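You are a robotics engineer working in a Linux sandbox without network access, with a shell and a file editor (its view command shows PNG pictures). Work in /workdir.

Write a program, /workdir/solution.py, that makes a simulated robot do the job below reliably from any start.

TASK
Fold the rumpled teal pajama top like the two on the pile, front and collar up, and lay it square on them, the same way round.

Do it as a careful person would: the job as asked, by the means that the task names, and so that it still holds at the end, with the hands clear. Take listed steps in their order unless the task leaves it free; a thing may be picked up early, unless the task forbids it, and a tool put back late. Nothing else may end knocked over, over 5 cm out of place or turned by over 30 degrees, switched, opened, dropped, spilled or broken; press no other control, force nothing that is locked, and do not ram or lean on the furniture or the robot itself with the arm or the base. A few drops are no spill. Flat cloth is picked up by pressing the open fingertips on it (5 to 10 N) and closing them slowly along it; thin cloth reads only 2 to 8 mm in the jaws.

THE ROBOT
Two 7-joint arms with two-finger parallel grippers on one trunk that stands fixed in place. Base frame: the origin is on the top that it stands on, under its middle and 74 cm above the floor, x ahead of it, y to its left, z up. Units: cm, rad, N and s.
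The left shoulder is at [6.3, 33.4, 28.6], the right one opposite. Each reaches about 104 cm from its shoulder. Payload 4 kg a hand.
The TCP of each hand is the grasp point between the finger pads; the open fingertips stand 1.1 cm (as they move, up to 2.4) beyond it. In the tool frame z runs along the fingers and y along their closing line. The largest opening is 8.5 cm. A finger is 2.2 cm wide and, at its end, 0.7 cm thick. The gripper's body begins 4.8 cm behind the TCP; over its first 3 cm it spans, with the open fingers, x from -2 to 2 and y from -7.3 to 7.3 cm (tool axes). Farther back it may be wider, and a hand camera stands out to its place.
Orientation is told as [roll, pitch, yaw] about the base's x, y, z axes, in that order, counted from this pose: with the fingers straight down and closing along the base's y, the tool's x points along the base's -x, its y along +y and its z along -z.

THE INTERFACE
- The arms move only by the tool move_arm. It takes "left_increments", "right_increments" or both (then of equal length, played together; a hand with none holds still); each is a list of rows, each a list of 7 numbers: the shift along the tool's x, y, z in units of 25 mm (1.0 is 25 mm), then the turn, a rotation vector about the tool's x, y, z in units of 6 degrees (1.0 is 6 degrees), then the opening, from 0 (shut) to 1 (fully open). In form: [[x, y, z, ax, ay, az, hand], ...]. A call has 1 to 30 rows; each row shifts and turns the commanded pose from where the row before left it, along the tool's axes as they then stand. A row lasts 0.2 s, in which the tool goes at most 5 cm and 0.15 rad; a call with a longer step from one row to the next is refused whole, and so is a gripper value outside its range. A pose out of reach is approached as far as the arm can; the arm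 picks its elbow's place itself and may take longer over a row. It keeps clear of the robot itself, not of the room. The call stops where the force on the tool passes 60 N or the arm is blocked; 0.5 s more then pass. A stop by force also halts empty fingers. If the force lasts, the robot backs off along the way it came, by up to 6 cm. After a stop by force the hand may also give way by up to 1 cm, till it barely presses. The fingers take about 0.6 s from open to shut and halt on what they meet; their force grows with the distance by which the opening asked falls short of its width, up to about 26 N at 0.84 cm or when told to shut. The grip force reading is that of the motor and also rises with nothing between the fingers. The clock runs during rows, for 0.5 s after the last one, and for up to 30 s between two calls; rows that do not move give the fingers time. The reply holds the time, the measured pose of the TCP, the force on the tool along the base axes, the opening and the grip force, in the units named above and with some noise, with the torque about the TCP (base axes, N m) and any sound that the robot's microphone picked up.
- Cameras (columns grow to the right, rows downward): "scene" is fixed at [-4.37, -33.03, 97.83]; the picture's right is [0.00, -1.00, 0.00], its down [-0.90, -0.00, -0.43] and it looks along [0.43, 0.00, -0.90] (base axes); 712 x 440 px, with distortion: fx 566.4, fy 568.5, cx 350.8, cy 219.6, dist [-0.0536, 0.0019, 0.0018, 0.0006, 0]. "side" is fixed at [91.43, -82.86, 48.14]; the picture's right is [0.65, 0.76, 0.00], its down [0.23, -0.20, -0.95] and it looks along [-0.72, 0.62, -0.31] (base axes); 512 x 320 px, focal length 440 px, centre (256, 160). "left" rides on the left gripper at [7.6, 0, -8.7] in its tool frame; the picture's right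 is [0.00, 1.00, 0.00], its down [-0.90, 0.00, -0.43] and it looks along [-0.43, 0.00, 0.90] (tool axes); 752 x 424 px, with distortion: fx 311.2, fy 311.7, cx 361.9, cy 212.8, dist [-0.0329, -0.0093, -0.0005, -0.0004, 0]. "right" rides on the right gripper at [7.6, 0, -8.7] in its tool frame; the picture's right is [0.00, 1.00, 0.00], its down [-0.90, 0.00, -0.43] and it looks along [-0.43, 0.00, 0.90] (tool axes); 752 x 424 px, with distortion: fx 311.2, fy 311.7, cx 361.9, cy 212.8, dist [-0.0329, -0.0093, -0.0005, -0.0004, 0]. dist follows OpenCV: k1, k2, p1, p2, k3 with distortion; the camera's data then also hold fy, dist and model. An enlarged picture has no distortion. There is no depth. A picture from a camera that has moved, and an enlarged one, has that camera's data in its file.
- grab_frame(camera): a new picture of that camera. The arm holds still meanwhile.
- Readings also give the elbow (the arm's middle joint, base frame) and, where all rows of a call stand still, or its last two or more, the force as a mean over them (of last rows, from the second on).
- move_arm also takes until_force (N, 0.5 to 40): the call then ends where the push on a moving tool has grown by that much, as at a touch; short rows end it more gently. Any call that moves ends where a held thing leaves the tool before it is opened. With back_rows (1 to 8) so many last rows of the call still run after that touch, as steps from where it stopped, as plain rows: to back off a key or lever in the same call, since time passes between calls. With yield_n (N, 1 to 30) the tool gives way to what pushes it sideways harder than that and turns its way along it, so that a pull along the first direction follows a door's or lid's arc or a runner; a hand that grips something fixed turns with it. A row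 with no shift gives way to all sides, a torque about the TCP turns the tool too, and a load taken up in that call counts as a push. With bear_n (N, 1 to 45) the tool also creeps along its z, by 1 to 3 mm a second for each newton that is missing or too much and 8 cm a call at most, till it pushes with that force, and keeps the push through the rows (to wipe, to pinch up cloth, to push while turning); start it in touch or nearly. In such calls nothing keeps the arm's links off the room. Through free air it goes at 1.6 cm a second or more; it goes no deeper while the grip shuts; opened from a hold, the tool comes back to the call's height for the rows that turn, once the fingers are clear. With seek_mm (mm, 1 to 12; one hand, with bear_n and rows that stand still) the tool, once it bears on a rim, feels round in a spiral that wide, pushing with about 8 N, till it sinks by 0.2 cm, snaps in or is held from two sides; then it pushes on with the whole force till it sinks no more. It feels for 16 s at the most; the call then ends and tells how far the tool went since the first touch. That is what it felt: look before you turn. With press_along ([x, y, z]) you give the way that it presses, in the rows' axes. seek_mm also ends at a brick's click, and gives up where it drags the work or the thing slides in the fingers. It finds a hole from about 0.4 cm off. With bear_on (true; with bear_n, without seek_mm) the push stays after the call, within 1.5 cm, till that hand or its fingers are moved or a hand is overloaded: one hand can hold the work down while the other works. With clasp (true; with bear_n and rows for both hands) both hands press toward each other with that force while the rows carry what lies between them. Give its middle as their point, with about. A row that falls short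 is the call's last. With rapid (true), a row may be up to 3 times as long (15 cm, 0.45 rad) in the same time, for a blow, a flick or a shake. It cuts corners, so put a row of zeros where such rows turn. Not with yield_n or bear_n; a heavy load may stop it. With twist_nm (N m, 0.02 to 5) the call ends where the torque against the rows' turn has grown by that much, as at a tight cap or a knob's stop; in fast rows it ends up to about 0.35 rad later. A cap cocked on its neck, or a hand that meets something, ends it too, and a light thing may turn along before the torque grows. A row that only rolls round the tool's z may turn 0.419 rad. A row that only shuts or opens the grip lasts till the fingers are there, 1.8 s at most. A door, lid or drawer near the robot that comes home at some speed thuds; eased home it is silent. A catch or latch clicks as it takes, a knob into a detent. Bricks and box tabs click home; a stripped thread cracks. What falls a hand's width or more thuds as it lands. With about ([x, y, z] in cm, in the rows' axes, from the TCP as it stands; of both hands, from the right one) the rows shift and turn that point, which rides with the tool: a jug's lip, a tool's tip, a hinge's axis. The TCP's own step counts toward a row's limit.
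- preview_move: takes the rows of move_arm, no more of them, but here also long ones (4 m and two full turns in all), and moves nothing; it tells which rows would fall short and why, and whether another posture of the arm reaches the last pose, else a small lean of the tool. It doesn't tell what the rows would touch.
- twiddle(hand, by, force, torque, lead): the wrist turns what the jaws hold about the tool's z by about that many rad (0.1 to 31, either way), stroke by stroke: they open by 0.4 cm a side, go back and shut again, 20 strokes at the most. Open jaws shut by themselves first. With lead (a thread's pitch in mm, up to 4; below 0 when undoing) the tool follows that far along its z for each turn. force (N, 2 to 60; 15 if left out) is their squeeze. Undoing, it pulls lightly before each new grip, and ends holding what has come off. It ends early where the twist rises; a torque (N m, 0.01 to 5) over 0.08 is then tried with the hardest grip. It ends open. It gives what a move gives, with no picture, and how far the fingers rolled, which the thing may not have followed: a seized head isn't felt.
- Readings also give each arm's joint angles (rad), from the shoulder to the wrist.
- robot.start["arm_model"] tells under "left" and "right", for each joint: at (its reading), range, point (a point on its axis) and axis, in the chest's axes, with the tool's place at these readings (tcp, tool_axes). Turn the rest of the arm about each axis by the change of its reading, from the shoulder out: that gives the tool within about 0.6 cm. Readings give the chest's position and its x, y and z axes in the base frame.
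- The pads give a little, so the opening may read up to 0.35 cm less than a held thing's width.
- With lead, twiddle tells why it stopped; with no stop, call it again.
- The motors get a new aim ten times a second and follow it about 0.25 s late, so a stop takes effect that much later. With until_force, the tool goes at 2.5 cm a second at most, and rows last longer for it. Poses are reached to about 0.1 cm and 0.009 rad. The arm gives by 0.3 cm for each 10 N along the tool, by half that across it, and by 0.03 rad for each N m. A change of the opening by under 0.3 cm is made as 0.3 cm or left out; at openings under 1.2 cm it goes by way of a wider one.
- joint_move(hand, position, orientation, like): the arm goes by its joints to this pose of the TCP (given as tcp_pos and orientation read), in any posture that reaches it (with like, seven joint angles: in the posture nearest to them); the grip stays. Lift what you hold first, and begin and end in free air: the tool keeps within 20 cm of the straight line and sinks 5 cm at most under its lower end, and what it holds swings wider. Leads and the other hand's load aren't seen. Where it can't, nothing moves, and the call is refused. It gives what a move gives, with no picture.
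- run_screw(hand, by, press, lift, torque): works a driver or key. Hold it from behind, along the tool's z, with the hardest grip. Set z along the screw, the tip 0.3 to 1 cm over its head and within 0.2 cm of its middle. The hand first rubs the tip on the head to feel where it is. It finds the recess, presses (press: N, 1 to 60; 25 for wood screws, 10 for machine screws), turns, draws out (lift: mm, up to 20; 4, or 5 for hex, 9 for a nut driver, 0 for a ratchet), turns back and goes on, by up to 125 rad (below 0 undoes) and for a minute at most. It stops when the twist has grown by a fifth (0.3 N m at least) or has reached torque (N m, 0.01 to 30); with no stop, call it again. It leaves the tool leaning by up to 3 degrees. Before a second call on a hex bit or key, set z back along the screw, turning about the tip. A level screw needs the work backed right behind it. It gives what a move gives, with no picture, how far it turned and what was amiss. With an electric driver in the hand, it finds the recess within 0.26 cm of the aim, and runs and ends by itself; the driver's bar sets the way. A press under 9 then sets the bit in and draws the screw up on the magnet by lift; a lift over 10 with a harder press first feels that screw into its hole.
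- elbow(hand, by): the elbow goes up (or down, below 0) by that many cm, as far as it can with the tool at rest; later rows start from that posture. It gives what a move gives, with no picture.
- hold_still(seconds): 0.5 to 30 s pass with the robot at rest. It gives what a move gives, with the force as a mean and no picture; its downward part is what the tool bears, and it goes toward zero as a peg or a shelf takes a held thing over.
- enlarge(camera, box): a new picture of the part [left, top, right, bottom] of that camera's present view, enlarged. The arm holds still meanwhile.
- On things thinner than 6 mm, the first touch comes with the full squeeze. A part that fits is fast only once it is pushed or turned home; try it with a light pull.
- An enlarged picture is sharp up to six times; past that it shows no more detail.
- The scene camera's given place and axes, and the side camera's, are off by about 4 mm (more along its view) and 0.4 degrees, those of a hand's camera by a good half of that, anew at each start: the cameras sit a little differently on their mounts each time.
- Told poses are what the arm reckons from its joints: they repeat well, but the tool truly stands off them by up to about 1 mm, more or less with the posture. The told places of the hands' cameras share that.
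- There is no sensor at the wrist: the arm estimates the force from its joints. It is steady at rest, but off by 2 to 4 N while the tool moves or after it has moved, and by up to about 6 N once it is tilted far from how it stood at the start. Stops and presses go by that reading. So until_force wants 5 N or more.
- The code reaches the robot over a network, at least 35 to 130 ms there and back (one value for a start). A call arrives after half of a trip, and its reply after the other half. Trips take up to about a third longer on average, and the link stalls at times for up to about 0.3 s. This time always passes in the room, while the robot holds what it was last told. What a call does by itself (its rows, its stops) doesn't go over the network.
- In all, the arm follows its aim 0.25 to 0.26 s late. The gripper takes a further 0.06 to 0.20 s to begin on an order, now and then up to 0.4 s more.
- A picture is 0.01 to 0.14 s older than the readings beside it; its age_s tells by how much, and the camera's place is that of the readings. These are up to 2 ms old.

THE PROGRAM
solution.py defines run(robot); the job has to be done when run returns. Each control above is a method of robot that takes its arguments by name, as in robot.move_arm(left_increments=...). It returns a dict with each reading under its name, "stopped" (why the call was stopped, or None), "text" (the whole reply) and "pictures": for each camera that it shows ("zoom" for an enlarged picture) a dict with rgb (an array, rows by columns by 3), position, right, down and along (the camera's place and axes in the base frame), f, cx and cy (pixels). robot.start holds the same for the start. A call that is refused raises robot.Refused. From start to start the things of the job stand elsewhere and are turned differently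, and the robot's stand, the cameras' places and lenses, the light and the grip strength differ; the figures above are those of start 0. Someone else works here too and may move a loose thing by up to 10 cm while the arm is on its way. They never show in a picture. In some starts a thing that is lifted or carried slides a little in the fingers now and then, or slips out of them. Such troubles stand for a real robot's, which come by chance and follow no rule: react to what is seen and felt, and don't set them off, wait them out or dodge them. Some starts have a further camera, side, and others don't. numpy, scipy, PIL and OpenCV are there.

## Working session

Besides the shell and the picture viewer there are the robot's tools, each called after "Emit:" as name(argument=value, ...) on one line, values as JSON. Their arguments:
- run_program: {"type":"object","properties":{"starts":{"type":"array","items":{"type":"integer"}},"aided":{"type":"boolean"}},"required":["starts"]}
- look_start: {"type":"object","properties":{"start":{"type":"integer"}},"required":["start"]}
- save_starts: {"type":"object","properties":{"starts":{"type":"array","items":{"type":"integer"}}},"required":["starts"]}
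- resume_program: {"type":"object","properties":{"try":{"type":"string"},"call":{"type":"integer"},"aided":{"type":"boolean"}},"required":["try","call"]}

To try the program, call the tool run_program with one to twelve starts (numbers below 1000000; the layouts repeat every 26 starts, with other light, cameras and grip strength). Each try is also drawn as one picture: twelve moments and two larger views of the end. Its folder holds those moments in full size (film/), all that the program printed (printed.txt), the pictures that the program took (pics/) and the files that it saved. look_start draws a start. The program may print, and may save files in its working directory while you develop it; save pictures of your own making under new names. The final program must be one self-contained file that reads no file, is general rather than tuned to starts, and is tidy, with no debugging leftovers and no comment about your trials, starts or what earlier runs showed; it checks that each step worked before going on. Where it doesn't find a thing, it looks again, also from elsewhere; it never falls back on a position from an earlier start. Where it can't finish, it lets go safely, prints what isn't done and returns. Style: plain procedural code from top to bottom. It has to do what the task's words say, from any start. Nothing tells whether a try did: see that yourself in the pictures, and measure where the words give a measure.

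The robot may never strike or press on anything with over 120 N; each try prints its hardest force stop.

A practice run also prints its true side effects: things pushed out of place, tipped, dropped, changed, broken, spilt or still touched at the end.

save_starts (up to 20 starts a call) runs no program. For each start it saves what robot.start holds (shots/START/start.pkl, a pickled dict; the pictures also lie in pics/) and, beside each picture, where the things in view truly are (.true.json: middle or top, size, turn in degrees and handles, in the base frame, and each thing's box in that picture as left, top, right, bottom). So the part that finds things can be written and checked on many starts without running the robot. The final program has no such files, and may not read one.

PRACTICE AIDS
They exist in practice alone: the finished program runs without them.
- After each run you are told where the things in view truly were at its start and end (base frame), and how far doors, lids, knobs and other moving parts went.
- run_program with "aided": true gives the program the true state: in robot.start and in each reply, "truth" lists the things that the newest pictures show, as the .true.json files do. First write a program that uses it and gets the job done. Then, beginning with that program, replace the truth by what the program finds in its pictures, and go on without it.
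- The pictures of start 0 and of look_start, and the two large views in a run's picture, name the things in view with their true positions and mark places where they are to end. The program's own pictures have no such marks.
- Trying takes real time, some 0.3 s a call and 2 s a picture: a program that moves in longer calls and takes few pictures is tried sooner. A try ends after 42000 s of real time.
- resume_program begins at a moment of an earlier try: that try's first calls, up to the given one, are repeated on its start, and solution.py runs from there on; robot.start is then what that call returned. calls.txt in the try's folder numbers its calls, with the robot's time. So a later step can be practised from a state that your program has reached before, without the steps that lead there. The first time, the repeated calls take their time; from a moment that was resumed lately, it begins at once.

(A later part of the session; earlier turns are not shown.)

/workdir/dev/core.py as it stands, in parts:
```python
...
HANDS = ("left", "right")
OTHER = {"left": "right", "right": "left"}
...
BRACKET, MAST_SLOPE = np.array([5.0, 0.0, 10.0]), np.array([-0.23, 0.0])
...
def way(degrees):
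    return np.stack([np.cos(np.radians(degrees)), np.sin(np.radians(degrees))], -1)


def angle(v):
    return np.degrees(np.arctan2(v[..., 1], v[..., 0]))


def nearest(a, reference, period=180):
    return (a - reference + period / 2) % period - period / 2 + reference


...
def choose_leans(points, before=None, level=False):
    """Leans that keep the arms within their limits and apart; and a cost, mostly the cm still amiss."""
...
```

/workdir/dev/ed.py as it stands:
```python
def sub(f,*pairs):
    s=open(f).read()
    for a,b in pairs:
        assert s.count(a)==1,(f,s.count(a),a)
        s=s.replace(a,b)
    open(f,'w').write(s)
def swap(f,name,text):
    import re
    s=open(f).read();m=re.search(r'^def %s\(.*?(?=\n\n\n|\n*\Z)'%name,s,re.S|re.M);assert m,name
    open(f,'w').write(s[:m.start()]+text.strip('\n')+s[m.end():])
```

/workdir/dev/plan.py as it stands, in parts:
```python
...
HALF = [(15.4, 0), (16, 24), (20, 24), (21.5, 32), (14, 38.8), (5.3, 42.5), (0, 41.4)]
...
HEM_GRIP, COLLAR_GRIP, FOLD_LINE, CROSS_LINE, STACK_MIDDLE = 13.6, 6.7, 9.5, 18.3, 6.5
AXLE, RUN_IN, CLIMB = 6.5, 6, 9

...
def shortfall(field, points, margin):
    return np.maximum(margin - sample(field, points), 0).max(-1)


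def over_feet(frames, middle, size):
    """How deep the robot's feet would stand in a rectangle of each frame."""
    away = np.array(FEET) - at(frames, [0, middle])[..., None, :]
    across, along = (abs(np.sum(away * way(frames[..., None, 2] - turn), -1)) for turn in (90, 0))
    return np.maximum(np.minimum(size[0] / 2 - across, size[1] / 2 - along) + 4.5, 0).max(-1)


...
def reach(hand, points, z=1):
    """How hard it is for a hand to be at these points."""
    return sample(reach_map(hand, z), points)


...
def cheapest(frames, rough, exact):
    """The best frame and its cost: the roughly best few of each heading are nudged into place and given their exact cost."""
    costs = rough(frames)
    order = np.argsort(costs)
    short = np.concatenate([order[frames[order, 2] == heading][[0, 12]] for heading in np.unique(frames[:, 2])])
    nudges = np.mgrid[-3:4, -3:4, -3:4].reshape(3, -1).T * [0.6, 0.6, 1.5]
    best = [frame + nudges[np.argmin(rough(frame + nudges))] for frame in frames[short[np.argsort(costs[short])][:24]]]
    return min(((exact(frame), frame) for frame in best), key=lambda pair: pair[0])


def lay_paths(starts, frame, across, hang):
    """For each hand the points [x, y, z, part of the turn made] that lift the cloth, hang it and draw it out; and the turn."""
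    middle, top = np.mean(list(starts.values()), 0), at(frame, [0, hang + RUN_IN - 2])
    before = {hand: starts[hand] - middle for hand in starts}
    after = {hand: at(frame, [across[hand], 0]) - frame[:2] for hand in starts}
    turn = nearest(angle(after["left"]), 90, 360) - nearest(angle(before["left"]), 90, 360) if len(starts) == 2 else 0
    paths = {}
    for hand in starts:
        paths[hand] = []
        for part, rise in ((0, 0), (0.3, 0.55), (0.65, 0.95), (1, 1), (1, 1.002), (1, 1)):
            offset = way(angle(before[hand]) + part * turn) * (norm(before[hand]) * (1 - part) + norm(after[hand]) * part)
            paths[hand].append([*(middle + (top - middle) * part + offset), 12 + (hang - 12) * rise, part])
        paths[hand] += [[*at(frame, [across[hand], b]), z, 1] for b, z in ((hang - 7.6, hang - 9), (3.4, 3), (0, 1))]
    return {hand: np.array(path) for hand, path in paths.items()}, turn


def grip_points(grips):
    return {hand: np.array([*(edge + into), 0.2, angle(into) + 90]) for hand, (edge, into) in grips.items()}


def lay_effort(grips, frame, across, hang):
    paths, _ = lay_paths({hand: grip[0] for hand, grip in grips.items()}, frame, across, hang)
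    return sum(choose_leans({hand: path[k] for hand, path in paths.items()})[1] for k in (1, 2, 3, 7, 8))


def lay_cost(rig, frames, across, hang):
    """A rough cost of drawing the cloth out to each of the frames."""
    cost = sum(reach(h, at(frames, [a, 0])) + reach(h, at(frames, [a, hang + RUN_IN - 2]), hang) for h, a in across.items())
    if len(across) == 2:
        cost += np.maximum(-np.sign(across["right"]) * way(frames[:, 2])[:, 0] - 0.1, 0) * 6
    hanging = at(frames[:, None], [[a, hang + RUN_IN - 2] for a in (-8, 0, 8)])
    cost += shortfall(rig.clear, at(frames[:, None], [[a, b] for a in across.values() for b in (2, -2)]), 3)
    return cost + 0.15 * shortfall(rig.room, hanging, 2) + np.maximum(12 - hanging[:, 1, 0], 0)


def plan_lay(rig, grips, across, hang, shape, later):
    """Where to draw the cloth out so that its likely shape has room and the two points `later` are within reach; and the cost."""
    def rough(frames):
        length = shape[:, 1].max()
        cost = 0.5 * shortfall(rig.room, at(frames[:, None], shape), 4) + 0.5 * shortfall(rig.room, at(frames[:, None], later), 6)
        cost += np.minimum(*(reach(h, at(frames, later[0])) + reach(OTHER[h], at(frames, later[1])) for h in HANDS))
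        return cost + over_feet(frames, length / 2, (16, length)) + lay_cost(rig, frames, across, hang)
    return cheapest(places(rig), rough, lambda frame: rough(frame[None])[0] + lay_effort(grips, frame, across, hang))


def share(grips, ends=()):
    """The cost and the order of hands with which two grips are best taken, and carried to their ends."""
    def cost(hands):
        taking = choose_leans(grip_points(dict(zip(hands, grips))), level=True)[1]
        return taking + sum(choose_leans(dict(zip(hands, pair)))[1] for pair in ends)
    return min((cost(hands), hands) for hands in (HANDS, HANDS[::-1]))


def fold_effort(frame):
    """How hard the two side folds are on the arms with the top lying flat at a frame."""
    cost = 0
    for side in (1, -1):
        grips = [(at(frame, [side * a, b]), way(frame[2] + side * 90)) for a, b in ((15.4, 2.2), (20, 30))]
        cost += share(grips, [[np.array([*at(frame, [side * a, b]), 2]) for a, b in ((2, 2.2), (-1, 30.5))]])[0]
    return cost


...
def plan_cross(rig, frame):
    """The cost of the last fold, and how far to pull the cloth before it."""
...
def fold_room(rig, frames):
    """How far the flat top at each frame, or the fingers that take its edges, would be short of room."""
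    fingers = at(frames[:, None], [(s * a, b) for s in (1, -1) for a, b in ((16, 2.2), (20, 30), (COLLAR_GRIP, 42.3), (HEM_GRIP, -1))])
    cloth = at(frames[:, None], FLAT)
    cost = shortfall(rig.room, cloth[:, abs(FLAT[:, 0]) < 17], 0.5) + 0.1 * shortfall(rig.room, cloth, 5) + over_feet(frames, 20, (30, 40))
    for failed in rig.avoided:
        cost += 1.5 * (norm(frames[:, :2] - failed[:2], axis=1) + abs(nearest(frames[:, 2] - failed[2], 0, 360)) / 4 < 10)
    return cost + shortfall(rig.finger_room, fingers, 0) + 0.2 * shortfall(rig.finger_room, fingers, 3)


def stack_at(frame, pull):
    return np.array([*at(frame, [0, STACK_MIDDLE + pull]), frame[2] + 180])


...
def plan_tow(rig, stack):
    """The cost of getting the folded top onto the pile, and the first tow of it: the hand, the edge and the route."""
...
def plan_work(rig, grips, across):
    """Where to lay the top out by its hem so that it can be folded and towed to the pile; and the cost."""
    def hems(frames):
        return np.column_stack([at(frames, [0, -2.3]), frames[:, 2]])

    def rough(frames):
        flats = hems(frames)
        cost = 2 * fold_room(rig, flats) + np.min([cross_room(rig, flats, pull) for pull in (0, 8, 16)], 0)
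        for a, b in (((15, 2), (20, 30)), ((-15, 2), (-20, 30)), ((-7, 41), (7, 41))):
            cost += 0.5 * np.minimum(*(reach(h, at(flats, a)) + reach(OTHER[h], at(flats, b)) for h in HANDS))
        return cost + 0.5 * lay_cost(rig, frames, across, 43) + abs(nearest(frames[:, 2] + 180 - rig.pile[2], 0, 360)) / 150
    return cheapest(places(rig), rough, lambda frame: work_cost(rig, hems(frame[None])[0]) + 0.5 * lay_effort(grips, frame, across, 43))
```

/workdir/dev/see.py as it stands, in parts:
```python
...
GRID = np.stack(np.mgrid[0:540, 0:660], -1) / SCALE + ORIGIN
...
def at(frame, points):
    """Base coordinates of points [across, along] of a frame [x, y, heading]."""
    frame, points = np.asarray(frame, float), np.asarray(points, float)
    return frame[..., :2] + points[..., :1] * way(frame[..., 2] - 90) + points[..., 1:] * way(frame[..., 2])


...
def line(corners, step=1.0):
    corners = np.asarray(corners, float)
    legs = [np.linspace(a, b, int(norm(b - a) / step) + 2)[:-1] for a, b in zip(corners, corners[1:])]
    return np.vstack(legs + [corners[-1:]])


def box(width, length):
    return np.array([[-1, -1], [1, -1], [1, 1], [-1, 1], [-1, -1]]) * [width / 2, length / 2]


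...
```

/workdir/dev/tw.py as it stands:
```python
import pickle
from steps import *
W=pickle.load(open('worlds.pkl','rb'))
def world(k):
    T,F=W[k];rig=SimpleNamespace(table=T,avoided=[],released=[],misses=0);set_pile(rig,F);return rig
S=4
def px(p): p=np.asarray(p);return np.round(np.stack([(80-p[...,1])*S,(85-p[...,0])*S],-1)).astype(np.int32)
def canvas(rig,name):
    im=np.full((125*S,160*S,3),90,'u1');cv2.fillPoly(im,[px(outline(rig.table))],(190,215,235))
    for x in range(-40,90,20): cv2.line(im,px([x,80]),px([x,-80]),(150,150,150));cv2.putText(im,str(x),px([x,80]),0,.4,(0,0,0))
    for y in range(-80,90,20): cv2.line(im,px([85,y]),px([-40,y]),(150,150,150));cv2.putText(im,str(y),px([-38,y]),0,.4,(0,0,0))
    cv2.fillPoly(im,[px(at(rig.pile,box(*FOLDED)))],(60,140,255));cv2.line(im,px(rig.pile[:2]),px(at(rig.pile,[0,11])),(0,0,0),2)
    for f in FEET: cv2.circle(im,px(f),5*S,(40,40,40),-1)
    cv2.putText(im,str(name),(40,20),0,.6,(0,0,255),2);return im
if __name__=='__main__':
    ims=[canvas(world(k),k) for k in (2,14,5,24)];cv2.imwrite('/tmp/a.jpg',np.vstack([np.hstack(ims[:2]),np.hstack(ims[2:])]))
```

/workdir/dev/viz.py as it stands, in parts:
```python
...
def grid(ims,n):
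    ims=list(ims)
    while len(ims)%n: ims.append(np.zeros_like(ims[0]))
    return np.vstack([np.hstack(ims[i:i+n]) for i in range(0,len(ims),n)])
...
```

View /tmp/a.jpg

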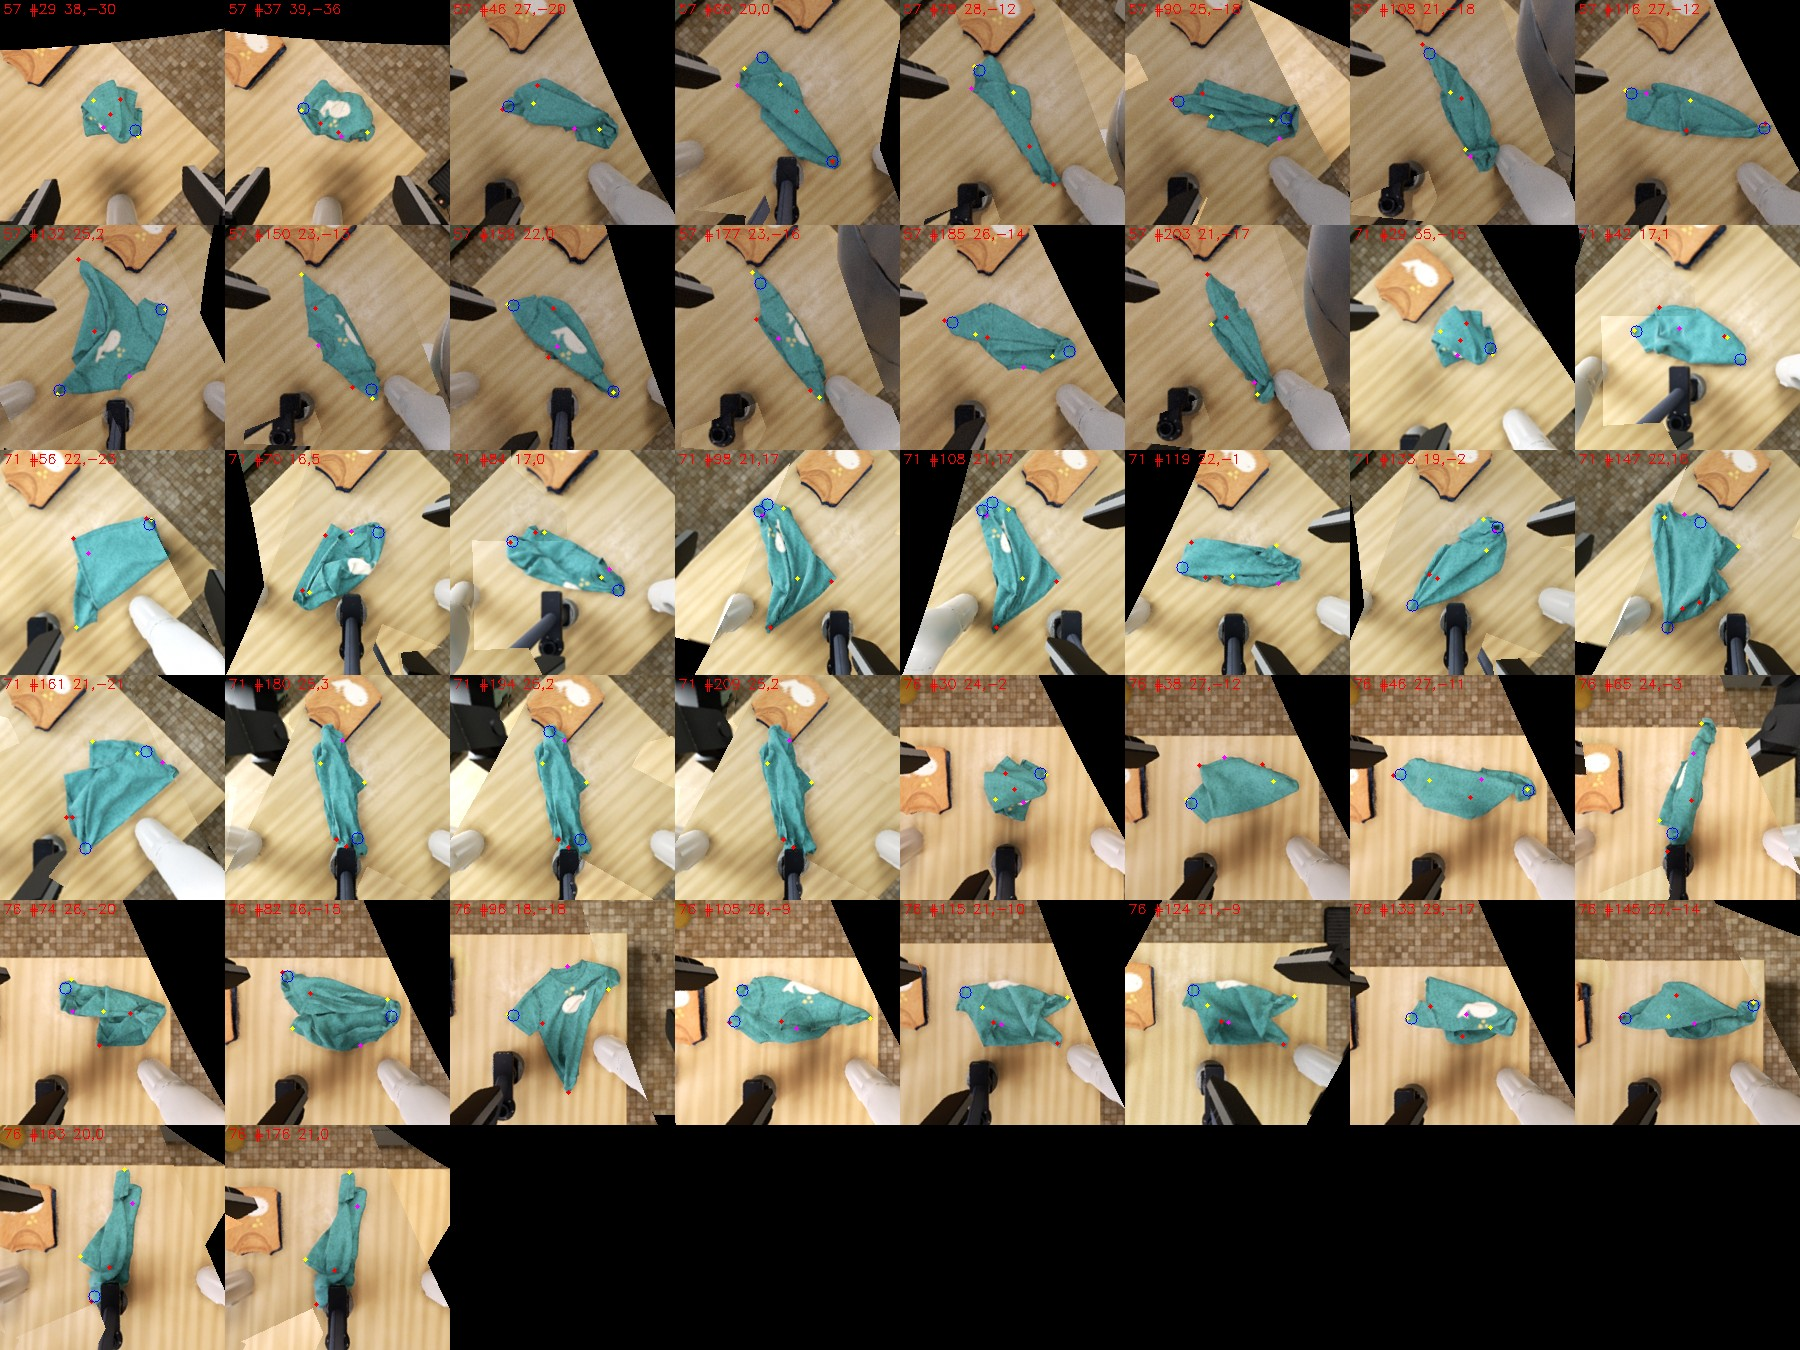

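```bash
cd /workdir/dev; cp -r . /tmp/dev_bak1 2>/dev/null; cat > /tmp/e.py <<'E'
from ed import *
sub('plan.py',('AXLE, RUN_IN, CLIMB = 6.5, 6, 9','AXLE, CLIMB = 6.5, 9'))
swap('plan.py','places','''
def places(rig, runs):
    """Frames all over the free part of the table, each with the length of a run that ends there."""
    cells = GRID[::9, ::9][rig.room[::9, ::9] > 0]
    cells = cells[(np.minimum(reach("left", cells), reach("right", cells)) < 6) & (cells[:, 0] > 0)]
    return np.array([[*cell, heading, run] for heading in range(-180, 180, 10) for cell in cells for run in runs])
''')
sub('plan.py',('nudges = np.mgrid[-3:4, -3:4, -3:4].reshape(3, -1).T * [0.6, 0.6, 1.5]','nudges = np.mgrid[-3:4, -3:4, -3:4, 0:1].reshape(4, -1).T * [0.6, 0.6, 1.5, 0]'))
swap('plan.py','lay_paths','''
def lay_paths(starts, frame, across, hang):
    """For each hand the points [x, y, z, part of the turn made] that lift the cloth, hang it and draw it out; and the turn."""
    middle, top = np.mean(list(starts.values()), 0), at(frame, [0, frame[3]])
    before = {hand: starts[hand] - middle for hand in starts}
    after = {hand: at(frame, [across[hand], 0]) - frame[:2] for hand in starts}
    turn = nearest(angle(after["left"]), 90, 360) - nearest(angle(before["left"]), 90, 360) if len(starts) == 2 else 0
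    slack = max(hang - 4.6 - frame[3], 0)
    paths = {}
    for hand in starts:
        paths[hand] = []
        for part, rise in ((0, 0), (0.3, 0.55), (0.65, 0.95), (1, 1), (1, 1.002), (1, 1)):
            offset = way(angle(before[hand]) + part * turn) * (norm(before[hand]) * (1 - part) + norm(after[hand]) * part)
            centre = middle + (top - middle) * part
            centre[0] += max(30 - centre[0], 0) * np.sin(np.pi * part)
            paths[hand].append([*(centre + offset), 12 + (hang - 12) * rise, part])
        paths[hand] += [[*at(frame, [across[hand], b]), z, 1] for b, z in ((hang - 7.6 - slack, hang - 9), (3.4, 3 + slack), (0, 1))]
    return {hand: np.array(path) for hand, path in paths.items()}, turn
''')
swap('plan.py','lay_effort','''
def lay_effort(grips, frame, across, hang):
    """How far the arms are past their limits on the way, or the hanging cloth too near the mast."""
    paths, _ = lay_paths({hand: grip[0] for hand, grip in grips.items()}, frame, across, hang)
    costs = []
    for k in (0.5, 1, 1.5, 2, 2.5, 3, 6, 6.25, 6.5, 6.75, 7, 8):
        points = {hand: path[int(k)] + k % 1 * (path[int(k + 0.9)] - path[int(k)]) for hand, path in paths.items()}
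        cloth = line([point[:2] for point in points.values()] * 2, 3)
        costs.append(choose_leans(points)[1] + max(8 - norm(cloth - BRACKET[:2], axis=1).min(), 0) * (k < 7))
    return 2 * max(costs) + 2 * np.mean(costs)
''')
swap('plan.py','lay_cost','''
def lay_cost(rig, frames, across, hang):
    """A rough cost of drawing the cloth out to each of the frames."""
    run, cost = frames[:, 3:] * way(frames[:, 2]), 0
    for hand, a in across.items():
        cost += 2 * np.max([reach(hand, at(frames, [a, 0]) + part * run, 1 + part * 40) for part in (0, 0.25, 0.5, 0.75, 1)], 0)
    if len(across) == 2:
        cost += np.maximum(-np.sign(across["right"]) * way(frames[:, 2])[:, 0] - 0.1, 0) * 6
    hanging = at(frames[:, None], [[a, 0] for a in (-8, 0, 8)]) + run[:, None]
    ends = at(frames[:, None], [[a, b] for a in across.values() for b in (2, -1)])
    cost += shortfall(rig.clear, ends, 3) + 0.3 * shortfall(rig.floor, ends, 0) + (hang + 4 - frames[:, 3]) ** 2 / 120
    return cost + 0.05 * shortfall(rig.room, hanging, 2) + np.maximum(12 - hanging[:, 1, 0], 0)
''')
swap('plan.py','plan_lay','''
def plan_lay(rig, grips, across, hang, shape, later):
    """Where to draw the cloth out so that its likely shape has room and the two points `later` can be taken; and the cost."""
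    def room(frames):
        length = shape[:, 1].max()
        cost = 0.2 * shortfall(rig.room, at(frames[:, None], shape), 4) + over_feet(frames, length / 2, (24, length))
        return cost + 0.5 * shortfall(rig.finger_room, at(frames[:, None], later), 4)

    def rough(frames):
        taking = np.minimum(*(reach(h, at(frames, later[0])) + reach(OTHER[h], at(frames, later[1])) for h in HANDS))
        return room(frames) + taking + lay_cost(rig, frames, across, hang)

    def exact(frame):
        taking = share([(at(frame, point), way(frame[2] + 90 * len(grips))) for point in later])[0]
        return room(frame[None])[0] + taking + lay_cost(rig, frame[None], across, hang)[0] + lay_effort(grips, frame, across, hang)
    return cheapest(places(rig, (hang + 4, hang - 4, hang - 10)), rough, exact)
''')
sub('plan.py',('cheapest(places(rig), rough, lambda frame: work_cost','cheapest(places(rig, (47, 42)), rough, lambda frame: work_cost'),
('''        cost += share(grips, [[np.array([*at(frame, [side * a, b]), 2]) for a, b in ((2, 2.2), (-1, 30.5))]])[0]
    return cost''','''        cost += share(grips, [[np.array([*at(frame, [side * a, b]), 2]) for a, b in ((2, 2.2), (-1, 29))]])[0]
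    return cost + 0.5 * min(share([(at(frame, [a, 37]), -way(frame[2])) for a in (-16.5, 16.5)])[0], 4)'''),
('((15.4, 2.2), (20, 30))]','((15.4, 2.2), (20.5, 28.7))]'),('"""How hard the two side folds are','"""How hard the sleeves and the two side folds are'),
('((16, 2.2), (20, 30), (COLLAR','((16, 2.2), (20.5, 28.7), (COLLAR'))
E
PYTHONPATH=. python3 /tmp/e.py; cat > t15.py <<'E'
from tw import *
import time,sys
from multiprocessing import Pool
np.set_printoptions(suppress=True,linewidth=200,precision=1)
def one(k):
    rig=world(k);im=canvas(rig,k);out=[]
    def draw(P,c,w=1,closed=True): cv2.polylines(im,[px(P)],closed,c,w)
    grips={'left':(np.array([28,10.]),np.array([1.,0])),'right':(np.array([28,-32.]),np.array([1.,0]))}
    shape=np.vstack([line(box(44,4),8),line(box(30,32),8)+[0,17],[(0,12),(0,22)]])
    for s in (1,-1):
        t=time.time();ac={'left':-s*22,'right':s*22};c,f=plan_lay(rig,grips,ac,41,shape,[(-HEM_GRIP,33),(HEM_GRIP,33)])
        out.append((k,'stretch',s,'%.1f'%c,f,'effort %.1f rough %.1f later %.1f'%(lay_effort(grips,f,ac,41),lay_cost(rig,f[None],ac,41)[0],share([(at(f,[a,33]),-way(f[2])) for a in (-13.6,13.6)])[0]),'%.0fs'%(time.time()-t)))
        draw(at(f,[(-22,0),(22,0),(15,5),(15,33),(-15,33),(-15,5)]),(0,160,0) if s==1 else (200,0,0))
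    shape=np.vstack([line([(-10,46),(-10,22),(0,0),(10,22),(10,46),(-10,46)],7),[(0,24),(0,36)]])
    for h in HANDS:
        g={h:(np.array([28,-10.]),np.array([1.,0]))};c,f=plan_lay(rig,g,{h:0},53,shape,[(0,-2),(0,47)]);out.append((k,'corner',h,'%.1f'%c,f,'effort %.1f'%lay_effort(g,f,{h:0},53)))
        cv2.arrowedLine(im,px(at(f,[0,47])),px(f[:2]),(0,0,0),1,tipLength=.05)
    grips={'left':(np.array([30,0.]),np.array([1.,0])),'right':(np.array([30,-27.]),np.array([1.,0]))}
    for s in (1,-1):
        t=time.time();ac={'left':-s*HEM_GRIP,'right':s*HEM_GRIP}
        c,fr=plan_work(rig,grips,ac);flat=np.array([*at(fr,[0,-2.3]),fr[2]]);cr=plan_cross(rig,flat);tw=plan_tow(rig,stack_at(flat,cr[1]))
        out.append((k,'work',s,'%.1f'%c,fr,'room %.1f fold %.1f lay %.1f tow %.1f'%(fold_room(rig,flat[None])[0],fold_effort(flat),lay_effort(grips,fr,ac,43),tw[0]),'cross %.1f %d'%cr,tw[1:3],'%.0fs'%(time.time()-t)))
        draw(at(flat,np.vstack([HALF,np.multiply(HALF[::-1],[-1,1])])),(0,0,255) if s==1 else (255,0,255),2)
    return im,out
if __name__=='__main__':
    R=Pool(4).map(one,[int(a) for a in sys.argv[1:]])
    for _,o in R:
        for l in o: print(*l)
    import viz;cv2.imwrite('/tmp/a.jpg',viz.grid([r[0] for r in R],2 if len(R)<5 else 3))
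E
nproc; export OMP_NUM_THREADS=1 OPENBLAS_NUM_THREADS=1; time python3 t15.py 2 14 5 24
```

```text
2
2 stretch 1 5.0 [21.  -8.  18.5 37. ] effort 0.2 rough 1.0 later 0.0 10s
2 stretch -1 3.6 [ 49.2 -11.  155.5  37. ] effort 0.3 rough 1.5 later 0.0 4s
2 corner left 1.6 [ 10.8 -15.8  64.5  57. ] effort 0.3
2 corner right 1.1 [  9.   19.6 -64.5  57. ] effort 0.3
2 work 1 11.0 [  5.4  -5.  -43.   42. ] room 3.2 fold 1.6 lay 2.1 tow 2.9 cross 1.4 12 ('right', -90) 31s
2 work -1 12.7 [  5.4  -5.  -43.   42. ] room 3.2 fold 1.6 lay 5.5 tow 2.9 cross 1.4 12 ('right', -90) 27s
14 stretch 1 4.0 [ 13.2 -30.2  41.5  45. ] effort 2.8 rough 0.5 later 0.0 9s
14 stretch -1 1.8 [  55.2    8.2 -134.5   45. ] effort 0.0 rough 0.1 later 0.0 5s
14 corner left 0.7 [  9.6 -18.2  64.5  57. ] effort 0.3
14 corner right 0.5 [ 32.4 -33.8 110.   57. ] effort 0.5
14 work 1 4.4 [  7.8  -6.2 -41.5  42. ] room 0.6 fold 0.8 lay 1.3 tow 2.8 cross 0.8 8 ('right', -90) 30s
14 work -1 6.1 [  7.8  -6.2 -41.5  42. ] room 0.6 fold 0.8 lay 4.7 tow 2.8 cross 0.8 8 ('right', -90) 27s
5 stretch 1 0.8 [ 16.2 -29.   34.5  45. ] effort 0.2 rough 0.5 later 0.0 9s
5 stretch -1 0.8 [  41.4  -10.4 -141.5   37. ] effort 0.1 rough 0.6 later 0.1 5s
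5 corner left 0.5 [ 28.2 -27.8  87.   57. ] effort 0.3
5 corner right 0.3 [ 25.2 -54.2  77.   57. ] effort 0.3
5 work 1 3.6 [  6.6  -4.4 -33.   42. ] room 0.4 fold 0.7 lay 0.8 tow 2.4 cross 0.9 8 ('left', -90) 25s
5 work -1 4.2 [  34.2   12.4 -105.5   42. ] room 0.4 fold 0.5 lay 0.9 tow 2.8 cross 1.3 0 ('right', 180) 29s
24 stretch 1 4.9 [  4.2  -3.8 -13.   45. ] effort 1.8 rough 2.1 later 0.0 7s
24 stretch -1 5.1 [  46.2   -0.2 -177.    31. ] effort 0.0 rough 2.6 later 0.9 4s
24 corner left 1.0 [ 37.2 -33.2 114.5  49. ] effort 0.3
24 corner right 0.6 [  9.6  17.2 -61.5  57. ] effort 0.3
24 work 1 4.5 [  6.   -4.4 -35.5  42. ] room 0.6 fold 1.0 lay 0.8 tow 2.6 cross 1.1 8 ('right', -90) 29s
24 work -1 6.3 [  6.   -4.4 -35.5  42. ] room 0.6 fold 1.0 lay 4.5 tow 2.6 cross 1.1 8 ('right', -90) 30s
real	1m15.554s
user	2m21.485s
sys	0m0.775s
```

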